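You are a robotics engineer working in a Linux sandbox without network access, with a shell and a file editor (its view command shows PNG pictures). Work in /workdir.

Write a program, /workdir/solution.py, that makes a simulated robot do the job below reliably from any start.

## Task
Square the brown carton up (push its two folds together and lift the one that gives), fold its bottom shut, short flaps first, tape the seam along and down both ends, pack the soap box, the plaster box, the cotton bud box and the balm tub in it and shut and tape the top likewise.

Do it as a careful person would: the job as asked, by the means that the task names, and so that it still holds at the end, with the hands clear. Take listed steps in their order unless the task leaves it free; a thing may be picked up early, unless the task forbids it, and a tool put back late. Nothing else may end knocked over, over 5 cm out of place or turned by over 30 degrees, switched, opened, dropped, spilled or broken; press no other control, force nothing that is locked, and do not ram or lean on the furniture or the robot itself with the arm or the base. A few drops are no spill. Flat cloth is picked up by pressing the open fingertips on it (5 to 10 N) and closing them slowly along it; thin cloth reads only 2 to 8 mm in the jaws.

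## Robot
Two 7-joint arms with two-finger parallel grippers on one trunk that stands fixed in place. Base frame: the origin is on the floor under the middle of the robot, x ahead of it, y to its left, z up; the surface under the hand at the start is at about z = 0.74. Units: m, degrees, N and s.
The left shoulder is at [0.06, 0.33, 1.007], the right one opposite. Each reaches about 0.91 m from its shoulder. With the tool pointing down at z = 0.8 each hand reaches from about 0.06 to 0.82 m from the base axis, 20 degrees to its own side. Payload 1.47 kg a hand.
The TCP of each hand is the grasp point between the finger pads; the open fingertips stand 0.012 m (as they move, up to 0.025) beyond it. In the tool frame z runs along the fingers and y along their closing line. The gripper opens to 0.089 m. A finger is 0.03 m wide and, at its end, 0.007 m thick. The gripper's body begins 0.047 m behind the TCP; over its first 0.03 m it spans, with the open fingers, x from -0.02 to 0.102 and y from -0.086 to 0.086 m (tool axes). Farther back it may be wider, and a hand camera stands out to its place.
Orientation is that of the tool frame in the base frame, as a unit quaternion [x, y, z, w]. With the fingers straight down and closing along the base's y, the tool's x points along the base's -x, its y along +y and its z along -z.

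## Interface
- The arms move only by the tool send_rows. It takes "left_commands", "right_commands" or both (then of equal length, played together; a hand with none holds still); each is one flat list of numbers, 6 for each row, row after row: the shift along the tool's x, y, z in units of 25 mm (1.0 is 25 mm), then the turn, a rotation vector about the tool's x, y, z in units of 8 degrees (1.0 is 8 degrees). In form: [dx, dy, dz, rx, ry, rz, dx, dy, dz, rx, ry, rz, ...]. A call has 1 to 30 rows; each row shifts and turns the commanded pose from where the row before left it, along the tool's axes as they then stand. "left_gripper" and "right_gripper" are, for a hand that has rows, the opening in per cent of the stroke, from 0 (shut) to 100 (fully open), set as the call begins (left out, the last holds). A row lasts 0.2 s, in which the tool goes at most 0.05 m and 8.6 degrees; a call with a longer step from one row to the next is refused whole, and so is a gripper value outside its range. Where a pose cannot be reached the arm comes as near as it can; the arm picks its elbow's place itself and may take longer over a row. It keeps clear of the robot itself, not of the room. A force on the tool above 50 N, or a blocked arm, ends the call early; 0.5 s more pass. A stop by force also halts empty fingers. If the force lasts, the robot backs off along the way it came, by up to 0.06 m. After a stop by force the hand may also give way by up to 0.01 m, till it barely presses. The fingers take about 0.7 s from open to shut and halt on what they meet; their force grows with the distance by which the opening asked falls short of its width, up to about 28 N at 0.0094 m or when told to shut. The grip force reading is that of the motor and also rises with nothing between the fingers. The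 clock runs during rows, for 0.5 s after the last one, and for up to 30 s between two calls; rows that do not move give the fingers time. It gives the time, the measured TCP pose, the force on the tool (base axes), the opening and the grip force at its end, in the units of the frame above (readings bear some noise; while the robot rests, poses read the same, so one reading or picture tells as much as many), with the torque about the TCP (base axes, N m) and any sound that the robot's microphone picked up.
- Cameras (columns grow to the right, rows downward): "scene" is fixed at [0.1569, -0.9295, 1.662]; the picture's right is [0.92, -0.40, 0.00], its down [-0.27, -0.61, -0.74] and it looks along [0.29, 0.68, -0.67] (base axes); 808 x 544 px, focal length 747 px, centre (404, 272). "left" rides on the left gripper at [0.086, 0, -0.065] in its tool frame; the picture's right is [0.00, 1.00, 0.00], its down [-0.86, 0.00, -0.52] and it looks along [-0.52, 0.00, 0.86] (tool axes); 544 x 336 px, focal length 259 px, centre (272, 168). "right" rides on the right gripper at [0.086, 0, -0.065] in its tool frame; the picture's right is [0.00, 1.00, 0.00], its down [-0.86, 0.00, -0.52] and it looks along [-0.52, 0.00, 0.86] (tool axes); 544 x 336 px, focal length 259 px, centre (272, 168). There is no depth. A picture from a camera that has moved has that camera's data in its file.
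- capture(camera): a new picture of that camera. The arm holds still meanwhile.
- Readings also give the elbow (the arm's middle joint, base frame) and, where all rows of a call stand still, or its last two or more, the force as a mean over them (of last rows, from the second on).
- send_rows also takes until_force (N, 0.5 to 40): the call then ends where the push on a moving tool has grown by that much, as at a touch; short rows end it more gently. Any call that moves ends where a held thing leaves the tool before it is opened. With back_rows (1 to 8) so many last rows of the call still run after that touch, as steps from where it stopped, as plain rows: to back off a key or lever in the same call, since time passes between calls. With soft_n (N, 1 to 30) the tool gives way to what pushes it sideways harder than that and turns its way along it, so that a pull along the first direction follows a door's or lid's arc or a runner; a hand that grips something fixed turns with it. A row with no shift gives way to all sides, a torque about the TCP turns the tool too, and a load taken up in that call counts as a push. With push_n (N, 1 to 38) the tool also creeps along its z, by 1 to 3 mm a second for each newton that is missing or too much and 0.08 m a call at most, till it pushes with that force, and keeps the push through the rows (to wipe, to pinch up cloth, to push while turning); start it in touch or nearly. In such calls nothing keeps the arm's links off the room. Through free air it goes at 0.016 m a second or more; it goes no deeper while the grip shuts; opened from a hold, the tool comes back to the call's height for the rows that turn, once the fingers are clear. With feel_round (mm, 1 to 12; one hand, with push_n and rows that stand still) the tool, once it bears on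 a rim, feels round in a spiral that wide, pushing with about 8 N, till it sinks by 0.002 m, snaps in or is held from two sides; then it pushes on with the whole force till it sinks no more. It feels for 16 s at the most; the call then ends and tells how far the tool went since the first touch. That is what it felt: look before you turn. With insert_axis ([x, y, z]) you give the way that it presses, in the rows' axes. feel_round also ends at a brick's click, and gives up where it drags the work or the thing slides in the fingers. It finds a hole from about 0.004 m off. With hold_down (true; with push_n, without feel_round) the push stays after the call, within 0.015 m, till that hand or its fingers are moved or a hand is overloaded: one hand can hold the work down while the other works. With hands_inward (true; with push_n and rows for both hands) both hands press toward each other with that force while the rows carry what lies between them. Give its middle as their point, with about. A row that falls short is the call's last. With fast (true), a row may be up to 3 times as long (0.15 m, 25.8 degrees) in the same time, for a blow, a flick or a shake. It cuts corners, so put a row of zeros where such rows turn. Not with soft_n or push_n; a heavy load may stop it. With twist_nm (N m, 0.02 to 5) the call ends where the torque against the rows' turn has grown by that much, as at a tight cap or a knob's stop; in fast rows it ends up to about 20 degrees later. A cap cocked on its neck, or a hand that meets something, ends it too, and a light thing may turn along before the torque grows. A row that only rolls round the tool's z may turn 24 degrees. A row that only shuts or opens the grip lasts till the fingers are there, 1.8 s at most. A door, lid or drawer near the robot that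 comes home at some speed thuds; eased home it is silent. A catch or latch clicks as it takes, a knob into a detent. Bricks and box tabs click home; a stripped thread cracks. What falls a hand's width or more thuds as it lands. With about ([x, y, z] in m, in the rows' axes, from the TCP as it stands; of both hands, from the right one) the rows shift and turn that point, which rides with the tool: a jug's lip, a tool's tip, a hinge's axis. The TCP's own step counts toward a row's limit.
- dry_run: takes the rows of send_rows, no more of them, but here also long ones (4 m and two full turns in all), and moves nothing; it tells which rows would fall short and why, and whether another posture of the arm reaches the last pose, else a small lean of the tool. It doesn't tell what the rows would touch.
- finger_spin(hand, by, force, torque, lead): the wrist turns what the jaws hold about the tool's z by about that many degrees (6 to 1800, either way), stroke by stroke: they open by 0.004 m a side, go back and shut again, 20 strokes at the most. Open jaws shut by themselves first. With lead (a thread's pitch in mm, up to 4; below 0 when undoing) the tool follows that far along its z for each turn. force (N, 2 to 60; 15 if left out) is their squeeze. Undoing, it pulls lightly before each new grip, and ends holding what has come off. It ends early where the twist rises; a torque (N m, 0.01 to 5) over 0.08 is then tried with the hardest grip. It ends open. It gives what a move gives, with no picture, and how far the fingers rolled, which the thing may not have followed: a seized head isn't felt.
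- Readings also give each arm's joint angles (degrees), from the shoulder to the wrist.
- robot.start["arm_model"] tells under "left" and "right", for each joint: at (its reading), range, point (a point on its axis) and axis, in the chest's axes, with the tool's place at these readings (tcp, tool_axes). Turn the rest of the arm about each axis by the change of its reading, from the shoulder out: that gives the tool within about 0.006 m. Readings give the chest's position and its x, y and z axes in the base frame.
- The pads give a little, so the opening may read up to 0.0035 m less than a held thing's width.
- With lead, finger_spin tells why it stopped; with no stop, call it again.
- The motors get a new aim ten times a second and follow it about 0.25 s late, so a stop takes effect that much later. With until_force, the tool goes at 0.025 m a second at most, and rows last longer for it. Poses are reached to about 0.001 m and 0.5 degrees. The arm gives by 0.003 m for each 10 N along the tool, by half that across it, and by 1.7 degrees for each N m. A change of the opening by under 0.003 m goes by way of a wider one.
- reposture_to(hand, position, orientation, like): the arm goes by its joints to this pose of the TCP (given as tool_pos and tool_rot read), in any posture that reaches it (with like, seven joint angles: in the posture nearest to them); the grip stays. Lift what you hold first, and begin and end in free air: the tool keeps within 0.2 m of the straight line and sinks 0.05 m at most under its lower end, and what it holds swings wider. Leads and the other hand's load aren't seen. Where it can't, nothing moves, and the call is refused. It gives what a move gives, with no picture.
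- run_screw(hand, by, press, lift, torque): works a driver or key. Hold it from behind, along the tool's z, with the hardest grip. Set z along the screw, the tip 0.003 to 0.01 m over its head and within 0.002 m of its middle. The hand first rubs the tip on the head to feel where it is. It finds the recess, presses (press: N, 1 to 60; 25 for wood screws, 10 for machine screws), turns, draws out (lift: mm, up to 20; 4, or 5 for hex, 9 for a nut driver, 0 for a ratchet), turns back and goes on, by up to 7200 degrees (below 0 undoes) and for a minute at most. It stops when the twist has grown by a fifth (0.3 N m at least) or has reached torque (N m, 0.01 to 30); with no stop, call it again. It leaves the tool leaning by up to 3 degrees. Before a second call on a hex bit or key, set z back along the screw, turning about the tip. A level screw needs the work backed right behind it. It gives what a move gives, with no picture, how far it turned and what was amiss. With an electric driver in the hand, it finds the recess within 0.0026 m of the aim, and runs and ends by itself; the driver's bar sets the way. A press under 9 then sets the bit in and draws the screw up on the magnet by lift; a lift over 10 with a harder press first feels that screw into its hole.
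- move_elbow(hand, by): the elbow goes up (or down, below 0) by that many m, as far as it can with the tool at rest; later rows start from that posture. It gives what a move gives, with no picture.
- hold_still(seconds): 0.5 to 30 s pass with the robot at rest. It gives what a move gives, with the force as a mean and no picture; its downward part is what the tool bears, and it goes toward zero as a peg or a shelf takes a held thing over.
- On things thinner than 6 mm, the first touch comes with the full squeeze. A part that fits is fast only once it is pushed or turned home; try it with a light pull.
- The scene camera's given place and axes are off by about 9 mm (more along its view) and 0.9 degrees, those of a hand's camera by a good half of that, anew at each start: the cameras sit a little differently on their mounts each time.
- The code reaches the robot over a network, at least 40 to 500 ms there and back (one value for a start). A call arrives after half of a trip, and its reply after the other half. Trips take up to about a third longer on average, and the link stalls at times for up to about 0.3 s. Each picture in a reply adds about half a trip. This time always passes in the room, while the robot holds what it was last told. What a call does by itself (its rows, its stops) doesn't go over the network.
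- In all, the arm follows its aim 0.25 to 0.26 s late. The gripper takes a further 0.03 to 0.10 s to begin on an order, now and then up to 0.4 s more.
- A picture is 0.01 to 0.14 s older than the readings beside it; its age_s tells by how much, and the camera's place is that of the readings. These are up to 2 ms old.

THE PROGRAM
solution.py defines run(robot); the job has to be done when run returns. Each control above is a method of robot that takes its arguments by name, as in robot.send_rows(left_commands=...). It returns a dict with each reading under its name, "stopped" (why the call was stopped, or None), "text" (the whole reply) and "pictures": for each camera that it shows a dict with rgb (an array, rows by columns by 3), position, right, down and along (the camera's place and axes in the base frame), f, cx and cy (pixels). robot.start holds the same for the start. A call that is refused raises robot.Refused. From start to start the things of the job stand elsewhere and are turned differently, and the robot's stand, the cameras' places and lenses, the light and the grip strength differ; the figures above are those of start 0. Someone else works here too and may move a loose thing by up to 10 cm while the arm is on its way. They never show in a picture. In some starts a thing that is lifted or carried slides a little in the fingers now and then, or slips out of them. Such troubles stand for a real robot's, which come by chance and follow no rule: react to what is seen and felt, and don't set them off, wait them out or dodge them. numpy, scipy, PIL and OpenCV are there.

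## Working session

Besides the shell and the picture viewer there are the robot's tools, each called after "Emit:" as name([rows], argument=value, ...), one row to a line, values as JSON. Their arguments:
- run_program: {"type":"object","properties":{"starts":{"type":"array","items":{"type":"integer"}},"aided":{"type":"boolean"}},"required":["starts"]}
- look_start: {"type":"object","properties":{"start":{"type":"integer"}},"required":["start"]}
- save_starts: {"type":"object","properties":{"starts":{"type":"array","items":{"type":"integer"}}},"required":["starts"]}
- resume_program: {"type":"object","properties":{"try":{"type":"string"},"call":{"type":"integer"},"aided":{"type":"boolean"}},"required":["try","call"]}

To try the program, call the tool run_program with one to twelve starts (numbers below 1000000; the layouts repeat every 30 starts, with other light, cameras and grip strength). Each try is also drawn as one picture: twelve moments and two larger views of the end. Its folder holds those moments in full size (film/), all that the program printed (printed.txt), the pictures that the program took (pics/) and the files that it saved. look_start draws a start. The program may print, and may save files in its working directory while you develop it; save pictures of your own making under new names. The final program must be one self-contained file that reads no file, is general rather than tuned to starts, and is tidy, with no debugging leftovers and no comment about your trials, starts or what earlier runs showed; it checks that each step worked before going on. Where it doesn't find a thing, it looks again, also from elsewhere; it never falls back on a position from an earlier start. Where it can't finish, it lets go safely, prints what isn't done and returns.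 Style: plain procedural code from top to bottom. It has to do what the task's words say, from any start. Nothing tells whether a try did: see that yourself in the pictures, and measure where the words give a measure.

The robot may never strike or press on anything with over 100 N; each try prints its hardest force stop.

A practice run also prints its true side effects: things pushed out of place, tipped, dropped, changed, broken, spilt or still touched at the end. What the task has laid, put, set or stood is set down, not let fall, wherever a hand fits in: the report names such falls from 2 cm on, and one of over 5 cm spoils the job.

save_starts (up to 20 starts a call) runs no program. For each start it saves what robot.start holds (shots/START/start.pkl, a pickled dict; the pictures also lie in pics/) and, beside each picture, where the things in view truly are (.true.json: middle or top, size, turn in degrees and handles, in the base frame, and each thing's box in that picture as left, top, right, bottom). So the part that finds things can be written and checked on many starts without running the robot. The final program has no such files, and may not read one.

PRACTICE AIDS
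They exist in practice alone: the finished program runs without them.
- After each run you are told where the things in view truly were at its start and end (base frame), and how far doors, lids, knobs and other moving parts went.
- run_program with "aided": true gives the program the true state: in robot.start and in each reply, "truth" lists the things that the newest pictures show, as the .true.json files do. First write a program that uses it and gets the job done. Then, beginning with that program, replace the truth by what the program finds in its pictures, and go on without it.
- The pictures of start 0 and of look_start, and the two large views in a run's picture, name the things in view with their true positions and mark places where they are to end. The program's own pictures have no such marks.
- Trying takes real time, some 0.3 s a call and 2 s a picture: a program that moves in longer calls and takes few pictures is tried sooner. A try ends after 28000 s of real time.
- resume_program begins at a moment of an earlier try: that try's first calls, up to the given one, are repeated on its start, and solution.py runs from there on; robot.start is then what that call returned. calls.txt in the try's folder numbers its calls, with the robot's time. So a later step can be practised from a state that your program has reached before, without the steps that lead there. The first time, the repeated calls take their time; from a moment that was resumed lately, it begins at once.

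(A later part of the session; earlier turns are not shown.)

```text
truly, at the start (base frame, m): brown carton middle [0.571, 0.045, 0.742], turned -90.0 degrees; soap box middle [0.524, 0.355, 0.761], turned -90.0 degrees; brown carton inside top [0.526, 0.045, 0.818], turned -90.0 degrees; plaster box middle [0.524, 0.265, 0.759], turned -90.0 degrees; cotton bud box middle [0.646, 0.355, 0.763], turned -90.0 degrees; balm tub middle [0.646, 0.265, 0.762], turned -90.0 degrees; brown carton back bottom flap middle [0.482, -0.105, 0.751], turned to 0.0 degrees (shut 90.0, open 0.0); brown carton right bottom flap middle [0.486, -0.14, 0.744], turned to -0.0 degrees (shut 90.0, open 0.0); brown carton front bottom flap middle [0.482, 0.045, 0.742], turned to 0.0 degrees (shut 90.0, open 0.0); brown carton back wall middle [0.571, -0.105, 0.751], turned to 178.0 degrees (shut 90.0, open 0.0); brown carton left bottom flap middle [0.486, 0.08, 0.748], turned to 0.0 degrees (shut 90.0, open 0.0); brown carton right wall middle [0.571, -0.14, 0.744], turned to 2.0 degrees (shut 90.0, open 0.0); brown carton left wall middle [0.571, 0.08, 0.748], turned to 2.0 degrees (shut 90.0, open 0.0); brown carton back top flap middle [0.66, -0.105, 0.751], turned to 0.0 degrees (shut 90.0, open 0.0); brown carton right top flap middle [0.656, -0.14, 0.744], turned to -0.0 degrees (shut 90.0, open 0.0); brown carton front top flap middle [0.66, 0.045, 0.742], turned to 0.0 degrees (shut 90.0, open 0.0)
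truly, at the end (base frame, m): brown carton middle [0.564, -0.085, 0.792], turned -90.0 degrees; brown carton right top flap middle [0.487, -0.159, 0.839], turned to 90.0 degrees (shut 90.0, open 0.0); brown carton left top flap middle [0.488, -0.012, 0.839], turned to 90.0 degrees (shut 90.0, open 0.0); brown carton right wall middle [0.486, -0.197, 0.792], turned to 89.5 degrees (shut 90.0, open 0.0); brown carton left wall middle [0.488, 0.026, 0.792], turned to 89.5 degrees (shut 90.0, open 0.0); brown carton back top flap middle [0.448, -0.086, 0.843], turned to 90.3 degrees (shut 90.0, open 0.0); brown carton front top flap middle [0.526, -0.085, 0.843], turned to 90.3 degrees (shut 90.0, open 0.0); brown carton back wall middle [0.41, -0.086, 0.792], turned to 90.5 degrees (shut 90.0, open 0.0); goods board middle [0.586, 0.31, 0.744], turned -90.0 degrees; red tape gun middle [0.693, -0.36, 0.769], turned 6.0 degrees; leaflet middle [0.852, -0.021, 0.873], turned -89.0 degrees
truly, parts that move: brown carton back bottom flap turns from 90 (shut) to 0 (open) degrees: 0 at the start, -1.4 to 90.3 on the way, 90 at the end; brown carton right bottom flap turns from 90 (shut) to 0 (open) degrees: -0 at the start, -0 to 142.3 on the way, 89.7 at the end; brown carton front bottom flap turns from 90 (shut) to 0 (open) degrees: 0 at the start, -1.5 to 90.3 on the way, 90 at the end; brown carton back wall turns from 90 (shut) to 0 (open) degrees: 178 at the start, 45 to 178 on the way, 90.5 at the end; brown carton left bottom flap turns from 90 (shut) to 0 (open) degrees: 0 at the start, 0 to 141.7 on the way, 89.7 at the end; brown carton right wall turns from 90 (shut) to 0 (open) degrees: 2 at the start, 2 to 135 on the way, 89.5 at the end; brown carton left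 wall turns from 90 (shut) to 0 (open) degrees: 2 at the start, 2 to 135 on the way, 89.5 at the end; brown carton back top flap turns from 90 (shut) to 0 (open) degrees: 0 at the start, -3.1 to 90.3 on the way, 90.3 at the end

start 233: the program ran to its end; ended at 1387 s after 707 calls; force stops 0; side effects: none; picture: runs/077_start233/film.png
truly, at the start (base frame, m): brown carton middle [0.568, -0.004, 0.742], turned -89.0 degrees; soap box middle [0.751, 0.345, 0.761], turned 99.0 degrees; brown carton inside top [0.523, -0.005, 0.818], turned -89.0 degrees; plaster box middle [0.737, 0.434, 0.759], turned 99.0 degrees; cotton bud box middle [0.631, 0.325, 0.763], turned 99.0 degrees; balm tub middle [0.616, 0.414, 0.762], turned 99.0 degrees; brown carton left bottom flap middle [0.483, 0.03, 0.748], turned to 0.0 degrees (shut 90.0, open 0.0); brown carton front bottom flap middle [0.479, -0.006, 0.742], turned to 0.0 degrees (shut 90.0, open 0.0); brown carton back bottom flap middle [0.481, -0.156, 0.751], turned to 0.0 degrees (shut 90.0, open 0.0); brown carton left wall middle [0.567, 0.031, 0.748], turned to 2.0 degrees (shut 90.0, open 0.0); brown carton back wall middle [0.57, -0.154, 0.751], turned to 178.0 degrees (shut 90.0, open 0.0); brown carton right bottom flap middle [0.486, -0.191, 0.744], turned to -0.0 degrees (shut 90.0, open 0.0); brown carton right wall middle [0.571, -0.19, 0.744], turned to 2.0 degrees (shut 90.0, open 0.0); brown carton left top flap middle [0.652, 0.032, 0.748], turned to 0.0 degrees (shut 90.0, open 0.0); brown carton front top flap middle [0.657, -0.003, 0.742], turned to 0.0 degrees (shut 90.0, open 0.0); brown carton back top flap middle [0.659, -0.153, 0.751], turned to 0.0 degrees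 (shut 90.0, open 0.0)
truly, at the end (base frame, m): brown carton middle [0.559, -0.091, 0.792], turned -92.0 degrees; brown carton right top flap middle [0.48, -0.162, 0.839], turned to 90.0 degrees (shut 90.0, open 0.0); brown carton left top flap middle [0.485, -0.015, 0.839], turned to 90.0 degrees (shut 90.0, open 0.0); brown carton right wall middle [0.479, -0.201, 0.792], turned to 89.7 degrees (shut 90.0, open 0.0); brown carton left wall middle [0.487, 0.023, 0.792], turned to 89.7 degrees (shut 90.0, open 0.0); brown carton back top flap middle [0.444, -0.088, 0.843], turned to 90.3 degrees (shut 90.0, open 0.0); brown carton front top flap middle [0.521, -0.09, 0.843], turned to 90.3 degrees (shut 90.0, open 0.0); red tape gun middle [0.582, -0.43, 0.769], turned 6.0 degrees; brown carton back wall middle [0.406, -0.086, 0.792], turned to 90.3 degrees (shut 90.0, open 0.0); goods board middle [0.683, 0.379, 0.744], turned 99.0 degrees
truly, parts that move: brown carton left bottom flap turns from 90 (shut) to 0 (open) degrees: 0 at the start, 0 to 141.6 on the way, 89.7 at the end; brown carton front bottom flap turns from 90 (shut) to 0 (open) degrees: 0 at the start, 0 to 90.3 on the way, 90 at the end; brown carton back bottom flap turns from 90 (shut) to 0 (open) degrees: 0 at the start, 0 to 90.3 on the way, 90 at the end; brown carton left wall turns from 90 (shut) to 0 (open) degrees: 2 at the start, 2 to 135 on the way, 89.7 at the end; brown carton back wall turns from 90 (shut) to 0 (open) degrees: 178 at the start, 45 to 178 on the way, 90.3 at the end; brown carton right bottom flap turns from 90 (shut) to 0 (open) degrees: -0 at the start, -0 to 142 on the way, 89.7 at the end; brown carton right wall turns from 90 (shut) to 0 (open) degrees: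 2 at the start, 2 to 135 on the way, 89.7 at the end; brown carton left top flap turns from 90 (shut) to 0 (open) degrees: 0 at the start, 0 to 138.1 on the way, 90 at the end
Trouble: a thing slipped out of the right hand
Trouble: the fingers did not get the balm tub
Trouble: the tape gun does not hang in the fingers as it should

start 234: the program ran to its end; ended at 1099 s after 531 calls; force stops 0; side effects: none; picture: runs/077_start234/film.png
truly, at the start (base frame, m): brown carton middle [0.471, -0.055, 0.742], turned -90.0 degrees; soap box middle [0.682, 0.252, 0.761], turned 89.0 degrees; brown carton inside top [0.426, -0.055, 0.818], turned -90.0 degrees; plaster box middle [0.684, 0.342, 0.759], turned 89.0 degrees; cotton bud box middle [0.56, 0.255, 0.763], turned 89.0 degrees; balm tub middle [0.562, 0.345, 0.762], turned 89.0 degrees; brown carton back wall middle [0.471, -0.205, 0.751], turned to 178.0 degrees (shut 90.0, open 0.0); brown carton back bottom flap middle [0.382, -0.205, 0.751], turned to 0.0 degrees (shut 90.0, open 0.0); brown carton right wall middle [0.471, -0.24, 0.744], turned to 2.0 degrees (shut 90.0, open 0.0); brown carton front bottom flap middle [0.382, -0.055, 0.742], turned to 0.0 degrees (shut 90.0, open 0.0); brown carton left wall middle [0.471, -0.02, 0.748], turned to 2.0 degrees (shut 90.0, open 0.0); brown carton right bottom flap middle [0.386, -0.24, 0.744], turned to -0.0 degrees (shut 90.0, open 0.0); brown carton left bottom flap middle [0.386, -0.02, 0.748], turned to 0.0 degrees (shut 90.0, open 0.0); brown carton back top flap middle [0.56, -0.205, 0.751], turned to 0.0 degrees (shut 90.0, open 0.0); brown carton front top flap middle [0.56, -0.055, 0.742], turned to 0.0 degrees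 (shut 90.0, open 0.0); brown carton right top flap middle [0.556, -0.24, 0.744], turned to -0.0 degrees (shut 90.0, open 0.0)
truly, at the end (base frame, m): brown carton middle [0.49, -0.089, 0.792], turned -91.0 degrees; brown carton right top flap middle [0.412, -0.162, 0.839], turned to 90.0 degrees (shut 90.0, open 0.0); brown carton left top flap middle [0.414, -0.014, 0.839], turned to 90.0 degrees (shut 90.0, open 0.0); brown carton right wall middle [0.411, -0.2, 0.792], turned to 89.8 degrees (shut 90.0, open 0.0); brown carton left wall middle [0.414, 0.024, 0.792], turned to 89.8 degrees (shut 90.0, open 0.0); brown carton back top flap middle [0.374, -0.088, 0.843], turned to 90.3 degrees (shut 90.0, open 0.0); brown carton front top flap middle [0.451, -0.088, 0.843], turned to 90.3 degrees (shut 90.0, open 0.0); red tape gun middle [0.496, -0.446, 0.769], turned 3.0 degrees; brown carton back wall middle [0.336, -0.087, 0.792], turned to 90.2 degrees (shut 90.0, open 0.0); goods board middle [0.621, 0.299, 0.744], turned 89.0 degrees
truly, parts that move: brown carton back wall turns from 90 (shut) to 0 (open) degrees: 178 at the start, 45 to 178 on the way, 90.2 at the end; brown carton back bottom flap turns from 90 (shut) to 0 (open) degrees: 0 at the start, 0 to 90.3 on the way, 90 at the end; brown carton right wall turns from 90 (shut) to 0 (open) degrees: 2 at the start, 2 to 135 on the way, 89.8 at the end; brown carton front bottom flap turns from 90 (shut) to 0 (open) degrees: 0 at the start, 0 to 90.3 on the way, 90 at the end; brown carton left wall turns from 90 (shut) to 0 (open) degrees: 2 at the start, 2 to 135 on the way, 89.8 at the end; brown carton right bottom flap turns from 90 (shut) to 0 (open) degrees: -0 at the start, -0 to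 142 on the way, 89.7 at the end; brown carton left bottom flap turns from 90 (shut) to 0 (open) degrees: 0 at the start, 0 to 141.7 on the way, 89.7 at the end; brown carton back top flap turns from 90 (shut) to 0 (open) degrees: 0 at the start, -3.4 to 90.3 on the way, 90.3 at the end
Trouble: the fingers did not get the plaster box

start 235: the program ran to its end; ended at 1093 s after 555 calls; force stops 0; side effects: none; picture: runs/077_start235/film.png
truly, at the start (base frame, m): brown carton middle [0.471, -0.055, 0.742], turned -90.0 degrees; soap box middle [0.494, 0.253, 0.761], turned 89.0 degrees; brown carton inside top [0.426, -0.055, 0.818], turned -90.0 degrees; plaster box middle [0.495, 0.343, 0.759], turned 89.0 degrees; cotton bud box middle [0.372, 0.255, 0.763], turned 89.0 degrees; balm tub middle [0.373, 0.345, 0.762], turned 89.0 degrees; brown carton back wall middle [0.471, -0.205, 0.751], turned to 178.0 degrees (shut 90.0, open 0.0); brown carton left wall middle [0.471, -0.02, 0.748], turned to 2.0 degrees (shut 90.0, open 0.0); brown carton back top flap middle [0.56, -0.205, 0.751], turned to 0.0 degrees (shut 90.0, open 0.0); brown carton front top flap middle [0.56, -0.055, 0.742], turned to 0.0 degrees (shut 90.0, open 0.0); brown carton left top flap middle [0.556, -0.02, 0.748], turned to 0.0 degrees (shut 90.0, open 0.0); brown carton back bottom flap middle [0.382, -0.205, 0.751], turned to 0.0 degrees (shut 90.0, open 0.0); brown carton right wall middle [0.471, -0.24, 0.744], turned to 2.0 degrees (shut 90.0, open 0.0); brown carton front bottom flap middle [0.382, -0.055, 0.742], turned to 0.0 degrees (shut 90.0, open 0.0); brown carton left bottom flap middle [0.386, -0.02, 0.748], turned to 0.0 degrees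 (shut 90.0, open 0.0); brown carton right top flap middle [0.556, -0.24, 0.744], turned to -0.0 degrees (shut 90.0, open 0.0)
truly, at the end (base frame, m): brown carton middle [0.488, -0.094, 0.792], turned -93.0 degrees; brown carton right top flap middle [0.408, -0.164, 0.839], turned to 90.0 degrees (shut 90.0, open 0.0); brown carton left top flap middle [0.415, -0.017, 0.839], turned to 90.0 degrees (shut 90.0, open 0.0); brown carton right wall middle [0.406, -0.202, 0.792], turned to 89.7 degrees (shut 90.0, open 0.0); brown carton left wall middle [0.417, 0.021, 0.792], turned to 89.7 degrees (shut 90.0, open 0.0); brown carton back top flap middle [0.373, -0.089, 0.843], turned to 90.3 degrees (shut 90.0, open 0.0); brown carton front top flap middle [0.45, -0.092, 0.843], turned to 90.3 degrees (shut 90.0, open 0.0); goods board middle [0.433, 0.299, 0.744], turned 89.0 degrees; red tape gun middle [0.491, -0.476, 0.769], turned 11.0 degrees; brown carton back wall middle [0.335, -0.087, 0.792], turned to 90.3 degrees (shut 90.0, open 0.0)
truly, parts that move: brown carton back wall turns from 90 (shut) to 0 (open) degrees: 178 at the start, 45 to 178 on the way, 90.3 at the end; brown carton left wall turns from 90 (shut) to 0 (open) degrees: 2 at the start, 2 to 135 on the way, 89.7 at the end; brown carton back top flap turns from 90 (shut) to 0 (open) degrees: 0 at the start, -3.6 to 90.3 on the way, 90.3 at the end; brown carton front top flap turns from 90 (shut) to 0 (open) degrees: 0 at the start, -2.6 to 90.3 on the way, 90.3 at the end; brown carton left top flap turns from 90 (shut) to 0 (open) degrees: 0 at the start, 0 to 136.9 on the way, 90 at the end; brown carton back bottom flap turns from 90 (shut) to 0 (open) degrees: 0 at the start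, 0 to 90.3 on the way, 90 at the end; brown carton right wall turns from 90 (shut) to 0 (open) degrees: 2 at the start, 2 to 135 on the way, 89.7 at the end; brown carton front bottom flap turns from 90 (shut) to 0 (open) degrees: 0 at the start, 0 to 90.3 on the way, 90 at the end
Trouble: a thing slipped out of the left hand

start 236: the program ran to its end; ended at 1099 s after 502 calls; force stops 0; side effects: none; picture: runs/077_start236/film.png
truly, at the start (base frame, m): brown carton middle [0.371, -0.055, 0.742], turned -90.0 degrees; soap box middle [0.322, 0.386, 0.761], turned -98.0 degrees; brown carton inside top [0.326, -0.055, 0.818], turned -90.0 degrees; plaster box middle [0.309, 0.297, 0.759], turned -98.0 degrees; cotton bud box middle [0.442, 0.368, 0.763], turned -98.0 degrees; balm tub middle [0.429, 0.279, 0.762], turned -98.0 degrees; brown carton left top flap middle [0.456, -0.02, 0.748], turned to 0.0 degrees (shut 90.0, open 0.0); brown carton front top flap middle [0.46, -0.055, 0.742], turned to 0.0 degrees (shut 90.0, open 0.0); leaflet middle [0.72, -0.122, 0.873], turned -89.0 degrees; brown carton left wall middle [0.371, -0.02, 0.748], turned to 2.0 degrees (shut 90.0, open 0.0); brown carton back top flap middle [0.46, -0.205, 0.751], turned to 0.0 degrees (shut 90.0, open 0.0); brown carton right top flap middle [0.456, -0.24, 0.744], turned to -0.0 degrees (shut 90.0, open 0.0); goods board middle [0.377, 0.333, 0.744], turned -98.0 degrees; brown carton back wall middle [0.371, -0.205, 0.751], turned to 178.0 degrees (shut 90.0, open 0.0); brown carton left bottom flap middle [0.286, -0.02, 0.748], turned to 0.0 degrees (shut 90.0, open 0.0); brown carton front bottom flap middle [0.282, -0.055, 0.742],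 turned to 0.0 degrees (shut 90.0, open 0.0)
truly, at the end (base frame, m): brown carton middle [0.484, -0.093, 0.792], turned -94.0 degrees; brown carton right top flap middle [0.402, -0.161, 0.839], turned to 90.0 degrees (shut 90.0, open 0.0); brown carton left top flap middle [0.413, -0.014, 0.839], turned to 90.0 degrees (shut 90.0, open 0.0); brown carton right wall middle [0.399, -0.199, 0.792], turned to 89.6 degrees (shut 90.0, open 0.0); brown carton left wall middle [0.416, 0.024, 0.792], turned to 89.6 degrees (shut 90.0, open 0.0); brown carton back top flap middle [0.369, -0.085, 0.843], turned to 90.3 degrees (shut 90.0, open 0.0); brown carton front top flap middle [0.446, -0.09, 0.843], turned to 90.3 degrees (shut 90.0, open 0.0); red tape gun middle [0.425, -0.471, 0.769], turned 1.0 degrees; brown carton back wall middle [0.331, -0.082, 0.792], turned to 90.4 degrees (shut 90.0, open 0.0); goods board middle [0.377, 0.333, 0.744], turned -98.0 degrees; leaflet middle [0.72, -0.122, 0.873], turned -89.0 degrees
truly, parts that move: brown carton left top flap turns from 90 (shut) to 0 (open) degrees: 0 at the start, 0 to 135.9 on the way, 90 at the end; brown carton front top flap turns from 90 (shut) to 0 (open) degrees: 0 at the start, -2.5 to 90.3 on the way, 90.3 at the end; brown carton left wall turns from 90 (shut) to 0 (open) degrees: 2 at the start, 2 to 135 on the way, 89.6 at the end; brown carton back top flap turns from 90 (shut) to 0 (open) degrees: 0 at the start, -3.6 to 90.3 on the way, 90.3 at the end; brown carton right top flap turns from 90 (shut) to 0 (open) degrees: -0 at the start, -0 to 138.1 on the way, 90 at the end; brown carton back wall turns from 90 (shut) to 0 (open) degrees: 178 at the start, 45 to 178 on the way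, 90.4 at the end; brown carton left bottom flap turns from 90 (shut) to 0 (open) degrees: 0 at the start, 0 to 141.1 on the way, 89.7 at the end; brown carton front bottom flap turns from 90 (shut) to 0 (open) degrees: 0 at the start, 0 to 90.3 on the way, 90 at the end

start 237: the program ran to its end; ended at 1033 s after 522 calls; force stops 0; side effects: none; picture: runs/077_start237/film.png
truly, at the start (base frame, m): brown carton middle [0.421, -0.005, 0.742], turned -90.0 degrees; soap box middle [0.482, 0.336, 0.761], turned 69.0 degrees; brown carton inside top [0.376, -0.005, 0.818], turned -90.0 degrees; plaster box middle [0.514, 0.42, 0.759], turned 69.0 degrees; cotton bud box middle [0.368, 0.38, 0.763], turned 69.0 degrees; balm tub middle [0.4, 0.464, 0.762], turned 69.0 degrees; brown carton left wall middle [0.421, 0.03, 0.748], turned to 2.0 degrees (shut 90.0, open 0.0); brown carton left top flap middle [0.506, 0.03, 0.748], turned to 0.0 degrees (shut 90.0, open 0.0); brown carton front top flap middle [0.51, -0.005, 0.742], turned to 0.0 degrees (shut 90.0, open 0.0); brown carton left bottom flap middle [0.336, 0.03, 0.748], turned to 0.0 degrees (shut 90.0, open 0.0); brown carton front bottom flap middle [0.332, -0.005, 0.742], turned to 0.0 degrees (shut 90.0, open 0.0); brown carton back wall middle [0.421, -0.155, 0.751], turned to 178.0 degrees (shut 90.0, open 0.0); brown carton back top flap middle [0.51, -0.155, 0.751], turned to 0.0 degrees (shut 90.0, open 0.0); goods board middle [0.44, 0.4, 0.744], turned 69.0 degrees; brown carton back bottom flap middle [0.332, -0.155, 0.751], turned to 0.0 degrees (shut 90.0, open 0.0); brown carton right wall middle [0.421, -0.19, 0.744], turned to 2.0 degrees (shut 90.0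, open 0.0)
truly, at the end (base frame, m): brown carton middle [0.48, -0.096, 0.792], turned -94.0 degrees; brown carton left top flap middle [0.408, -0.017, 0.839], turned to 90.0 degrees (shut 90.0, open 0.0); brown carton right top flap middle [0.398, -0.164, 0.839], turned to 90.0 degrees (shut 90.0, open 0.0); brown carton left wall middle [0.411, 0.021, 0.792], turned to 89.7 degrees (shut 90.0, open 0.0); brown carton right wall middle [0.396, -0.202, 0.792], turned to 89.7 degrees (shut 90.0, open 0.0); red tape gun middle [0.479, -0.389, 0.769], turned 0.0 degrees; brown carton back top flap middle [0.365, -0.088, 0.843], turned to 90.3 degrees (shut 90.0, open 0.0); brown carton front top flap middle [0.442, -0.093, 0.843], turned to 90.3 degrees (shut 90.0, open 0.0); brown carton back wall middle [0.327, -0.086, 0.792], turned to 90.3 degrees (shut 90.0, open 0.0); goods board middle [0.44, 0.4, 0.744], turned 69.0 degrees
truly, parts that move: brown carton left wall turns from 90 (shut) to 0 (open) degrees: 2 at the start, 2 to 135 on the way, 89.7 at the end; brown carton left top flap turns from 90 (shut) to 0 (open) degrees: 0 at the start, 0 to 137.7 on the way, 90 at the end; brown carton front top flap turns from 90 (shut) to 0 (open) degrees: 0 at the start, -1.4 to 90.3 on the way, 90.3 at the end; brown carton left bottom flap turns from 90 (shut) to 0 (open) degrees: 0 at the start, 0 to 141.4 on the way, 89.7 at the end; brown carton front bottom flap turns from 90 (shut) to 0 (open) degrees: 0 at the start, 0 to 90.3 on the way, 90 at the end; brown carton back wall turns from 90 (shut) to 0 (open) degrees: 178 at the start, 45 to 178 on the way, 90.3 at the end; brown carton back top flap turns from 90 (shut) to 0 (open) degrees: 0 at the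 start, -3.4 to 90.3 on the way, 90.3 at the end; brown carton back bottom flap turns from 90 (shut) to 0 (open) degrees: 0 at the start, 0 to 90.3 on the way, 90 at the end

start 238: the program ran to its end; ended at 1061 s after 500 calls; force stops 0; side effects: none; picture: runs/077_start238/film.png
truly, at the start (base frame, m): brown carton middle [0.421, -0.005, 0.742], turned -90.0 degrees; soap box middle [0.52, 0.339, 0.761], turned 68.0 degrees; brown carton inside top [0.376, -0.005, 0.818], turned -90.0 degrees; plaster box middle [0.553, 0.423, 0.759], turned 68.0 degrees; cotton bud box middle [0.407, 0.384, 0.763], turned 68.0 degrees; balm tub middle [0.44, 0.468, 0.762], turned 68.0 degrees; brown carton left top flap middle [0.506, 0.03, 0.748], turned to 0.0 degrees (shut 90.0, open 0.0); leaflet middle [0.711, -0.072, 0.873], turned -88.0 degrees; brown carton front top flap middle [0.51, -0.005, 0.742], turned to 0.0 degrees (shut 90.0, open 0.0); brown carton left wall middle [0.421, 0.03, 0.748], turned to 2.0 degrees (shut 90.0, open 0.0); brown carton back top flap middle [0.51, -0.155, 0.751], turned to 0.0 degrees (shut 90.0, open 0.0); brown carton back wall middle [0.421, -0.155, 0.751], turned to 178.0 degrees (shut 90.0, open 0.0); brown carton right top flap middle [0.506, -0.19, 0.744], turned to -0.0 degrees (shut 90.0, open 0.0); brown carton left bottom flap middle [0.336, 0.03, 0.748], turned to 0.0 degrees (shut 90.0, open 0.0); brown carton front bottom flap middle [0.332, -0.005, 0.742], turned to 0.0 degrees (shut 90.0, open 0.0); brown carton right wall middle [0.421, -0.19, 0.744], turned to 2.0 degrees (shut 90.0, open 0.0)
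truly, at the end (base frame, m): brown carton middle [0.481, -0.089, 0.792], turned -91.0 degrees; brown carton right top flap middle [0.403, -0.161, 0.839], turned to 90.0 degrees (shut 90.0, open 0.0); brown carton left top flap middle [0.406, -0.014, 0.839], turned to 90.0 degrees (shut 90.0, open 0.0); brown carton right wall middle [0.403, -0.199, 0.792], turned to 89.8 degrees (shut 90.0, open 0.0); brown carton left wall middle [0.406, 0.024, 0.792], turned to 89.8 degrees (shut 90.0, open 0.0); red tape gun middle [0.482, -0.407, 0.769], turned 10.0 degrees; brown carton back top flap middle [0.366, -0.087, 0.843], turned to 90.3 degrees (shut 90.0, open 0.0); brown carton front top flap middle [0.443, -0.088, 0.843], turned to 90.3 degrees (shut 90.0, open 0.0); brown carton back wall middle [0.328, -0.086, 0.792], turned to 90.2 degrees (shut 90.0, open 0.0); leaflet middle [0.711, -0.072, 0.873], turned -88.0 degrees
truly, parts that move: brown carton left top flap turns from 90 (shut) to 0 (open) degrees: 0 at the start, 0 to 136.1 on the way, 90 at the end; brown carton front top flap turns from 90 (shut) to 0 (open) degrees: 0 at the start, -2.1 to 90.3 on the way, 90.3 at the end; brown carton left wall turns from 90 (shut) to 0 (open) degrees: 2 at the start, 2 to 135 on the way, 89.8 at the end; brown carton back top flap turns from 90 (shut) to 0 (open) degrees: 0 at the start, -3.6 to 90.3 on the way, 90.3 at the end; brown carton back wall turns from 90 (shut) to 0 (open) degrees: 178 at the start, 45 to 178 on the way, 90.2 at the end; brown carton right top flap turns from 90 (shut) to 0 (open) degrees: -0 at the start, -0 to 136.7 on the way, 90 at the end; brown carton left bottom flap turns from 90 (shut) to 0 (open) degrees: 0 at the start,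 0 to 141.7 on the way, 89.7 at the end; brown carton front bottom flap turns from 90 (shut) to 0 (open) degrees: 0 at the start, 0 to 90.3 on the way, 90 at the end

start 239: the program ran to its end; ended at 364 s after 160 calls; force stops 0; side effects: none; picture: runs/077_start239/film.png
truly, at the start (base frame, m): brown carton middle [0.521, -0.005, 0.742], turned -90.0 degrees; soap box middle [0.572, 0.305, 0.761], turned 82.0 degrees; brown carton inside top [0.476, -0.005, 0.818], turned -90.0 degrees; plaster box middle [0.585, 0.395, 0.759], turned 82.0 degrees; cotton bud box middle [0.452, 0.322, 0.763], turned 82.0 degrees; balm tub middle [0.464, 0.411, 0.762], turned 82.0 degrees; brown carton left bottom flap middle [0.436, 0.03, 0.748], turned to 0.0 degrees (shut 90.0, open 0.0); brown carton front bottom flap middle [0.432, -0.005, 0.742], turned to 0.0 degrees (shut 90.0, open 0.0); brown carton left wall middle [0.521, 0.03, 0.748], turned to 2.0 degrees (shut 90.0, open 0.0); brown carton back bottom flap middle [0.432, -0.155, 0.751], turned to 0.0 degrees (shut 90.0, open 0.0); brown carton back wall middle [0.521, -0.155, 0.751], turned to 178.0 degrees (shut 90.0, open 0.0); brown carton left top flap middle [0.606, 0.03, 0.748], turned to 0.0 degrees (shut 90.0, open 0.0); brown carton front top flap middle [0.61, -0.005, 0.742], turned to 0.0 degrees (shut 90.0, open 0.0); goods board middle [0.517, 0.358, 0.744], turned 82.0 degrees; brown carton right bottom flap middle [0.436, -0.19, 0.744], turned to -0.0 degrees (shut 90.0, open 0.0); brown carton right wall middle [0.521, -0.19, 0.744], turned to 2.0 degrees (shut 90.0, open 0.0)
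truly, at the end (base frame, m): brown carton middle [0.368, -0.126, 0.866], turned -93.0 degrees; soap box middle [0.576, 0.34, 0.761], turned 71.0 degrees; brown carton inside top [0.445, -0.13, 0.911], turned -93.0 degrees; plaster box middle [0.584, 0.397, 0.759], turned 79.0 degrees; cotton bud box middle [0.443, 0.325, 0.763], turned 78.0 degrees; balm tub middle [0.464, 0.411, 0.762], turned 82.0 degrees; red tape gun middle [0.517, 0.282, 0.78], turned -106.0 degrees; goods board middle [0.517, 0.358, 0.744], turned 82.0 degrees; brown carton left wall middle [0.452, -0.021, 0.866], turned to 88.1 degrees (shut 90.0, open 0.0); brown carton left bottom flap middle [0.448, -0.059, 0.914], turned to 88.5 degrees (shut 90.0, open 0.0); brown carton left top flap middle [0.452, -0.021, 0.782], turned to -0.0 degrees (shut 90.0, open 0.0)
truly, parts that move: brown carton left bottom flap turns from 90 (shut) to 0 (open) degrees: 0 at the start, 0 to 141.8 on the way, 88.5 at the end; brown carton front bottom flap turns from 90 (shut) to 0 (open) degrees: 0 at the start, 0 to 90.3 on the way, 53.2 at the end; brown carton left wall turns from 90 (shut) to 0 (open) degrees: 2 at the start, 2 to 135 on the way, 88.1 at the end; brown carton back bottom flap turns from 90 (shut) to 0 (open) degrees: 0 at the start, 0 to 90.3 on the way, 53.2 at the end; brown carton back wall turns from 90 (shut) to 0 (open) degrees: 178 at the start, 45 to 178 on the way, 91.9 at the end; brown carton left top flap turns from 90 (shut) to 0 (open) degrees: 0 at the start, 0 to 0 on the way, -0 at the end; brown carton front top flap turns from 90 (shut) to 0 (open) degrees: 0 at the start, -3 to 0.3 on the way, -0 at the end; brown carton right bottom flap turns from 90 (shut) to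 0 (open) degrees: -0 at the start, -0 to 142.2 on the way, 88.5 at the end
Trouble: a thing slipped out of the right hand
Trouble: a hand met something on its way
Trouble: it found no way there; nothing moved
Trouble: it found no way there; nothing moved
Trouble: it found no way there; nothing moved
Trouble: it found no way there; nothing moved
Trouble: it found no way there; nothing moved
Trouble: it found no way there; nothing moved
Trouble: it found no way there; nothing moved
Trouble: it found no way there; nothing moved
Not done: shut and tape the bottom, lay it on its side, stand it upright, pack the soap box, pack the plaster box, pack the cotton bud box, pack the balm tub, fold the top's short flaps, shut and tape the top

start 240: the program ran to its end; ended at 1153 s after 541 calls; force stops 0; side effects: none; picture: runs/077_start240/film.png
truly, at the start (base frame, m): brown carton middle [0.421, -0.005, 0.742], turned -90.0 degrees; soap box middle [0.374, 0.305, 0.761], turned -90.0 degrees; brown carton inside top [0.376, -0.005, 0.818], turned -90.0 degrees; plaster box middle [0.374, 0.215, 0.759], turned -90.0 degrees; cotton bud box middle [0.496, 0.305, 0.763], turned -90.0 degrees; balm tub middle [0.496, 0.215, 0.762], turned -90.0 degrees; brown carton left wall middle [0.421, 0.03, 0.748], turned to 2.0 degrees (shut 90.0, open 0.0); brown carton front top flap middle [0.51, -0.005, 0.742], turned to 0.0 degrees (shut 90.0, open 0.0); brown carton left top flap middle [0.506, 0.03, 0.748], turned to 0.0 degrees (shut 90.0, open 0.0); brown carton back wall middle [0.421, -0.155, 0.751], turned to 178.0 degrees (shut 90.0, open 0.0); brown carton back top flap middle [0.51, -0.155, 0.751], turned to 0.0 degrees (shut 90.0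, open 0.0); goods board middle [0.436, 0.26, 0.744], turned -90.0 degrees; brown carton left bottom flap middle [0.336, 0.03, 0.748], turned to 0.0 degrees (shut 90.0, open 0.0); brown carton front bottom flap middle [0.332, -0.005, 0.742], turned to 0.0 degrees (shut 90.0, open 0.0); brown carton back bottom flap middle [0.332, -0.155, 0.751], turned to 0.0 degrees (shut 90.0, open 0.0); leaflet middle [0.785, -0.142, 0.873], turned -88.0 degrees
truly, at the end (base frame, m): brown carton middle [0.484, -0.089, 0.792], turned -91.0 degrees; brown carton right top flap middle [0.406, -0.162, 0.839], turned to 90.0 degrees (shut 90.0, open 0.0); brown carton left top flap middle [0.409, -0.015, 0.839], turned to 90.0 degrees (shut 90.0, open 0.0); brown carton right wall middle [0.405, -0.201, 0.792], turned to 89.6 degrees (shut 90.0, open 0.0); brown carton left wall middle [0.409, 0.023, 0.792], turned to 89.6 degrees (shut 90.0, open 0.0); red tape gun middle [0.435, -0.401, 0.769], turned -5.0 degrees; goods board middle [0.436, 0.26, 0.744], turned -90.0 degrees; brown carton back top flap middle [0.369, -0.089, 0.843], turned to 90.3 degrees (shut 90.0, open 0.0); brown carton front top flap middle [0.446, -0.089, 0.843], turned to 90.3 degrees (shut 90.0, open 0.0); brown carton back wall middle [0.33, -0.088, 0.792], turned to 90.4 degrees (shut 90.0, open 0.0); leaflet middle [0.785, -0.142, 0.873], turned -88.0 degrees
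truly, parts that move: brown carton left wall turns from 90 (shut) to 0 (open) degrees: 2 at the start, 2 to 135 on the way, 89.6 at the end; brown carton front top flap turns from 90 (shut) to 0 (open) degrees: 0 at the start, -2.7 to 90.3 on the way, 90.3 at the end; brown carton left top flap turns from 90 (shut) to 0 (open) degrees: 0 at the start, 0 to 138.6 on the way, 90 at the end; brown carton back wall turns from 90 (shut) to 0 (open) degrees: 178 at the start, 45 to 178 on the way, 90.4 at the end; brown carton back top flap turns from 90 (shut) to 0 (open) degrees: 0 at the start, -3.8 to 90.3 on the way, 90.3 at the end; brown carton left bottom flap turns from 90 (shut) to 0 (open) degrees: 0 at the start, 0 to 141.4 on the way, 89.7 at the end; brown carton front bottom flap turns from 90 (shut) to 0 (open) degrees: 0 at the start, 0 to 90.3 on the way, 90 at the end; brown carton back bottom flap turns from 90 (shut) to 0 (open) degrees: 0 at the start, 0 to 90.3 on the way, 90 at the end
Trouble: the plaster box sits off its place in the fingers
```

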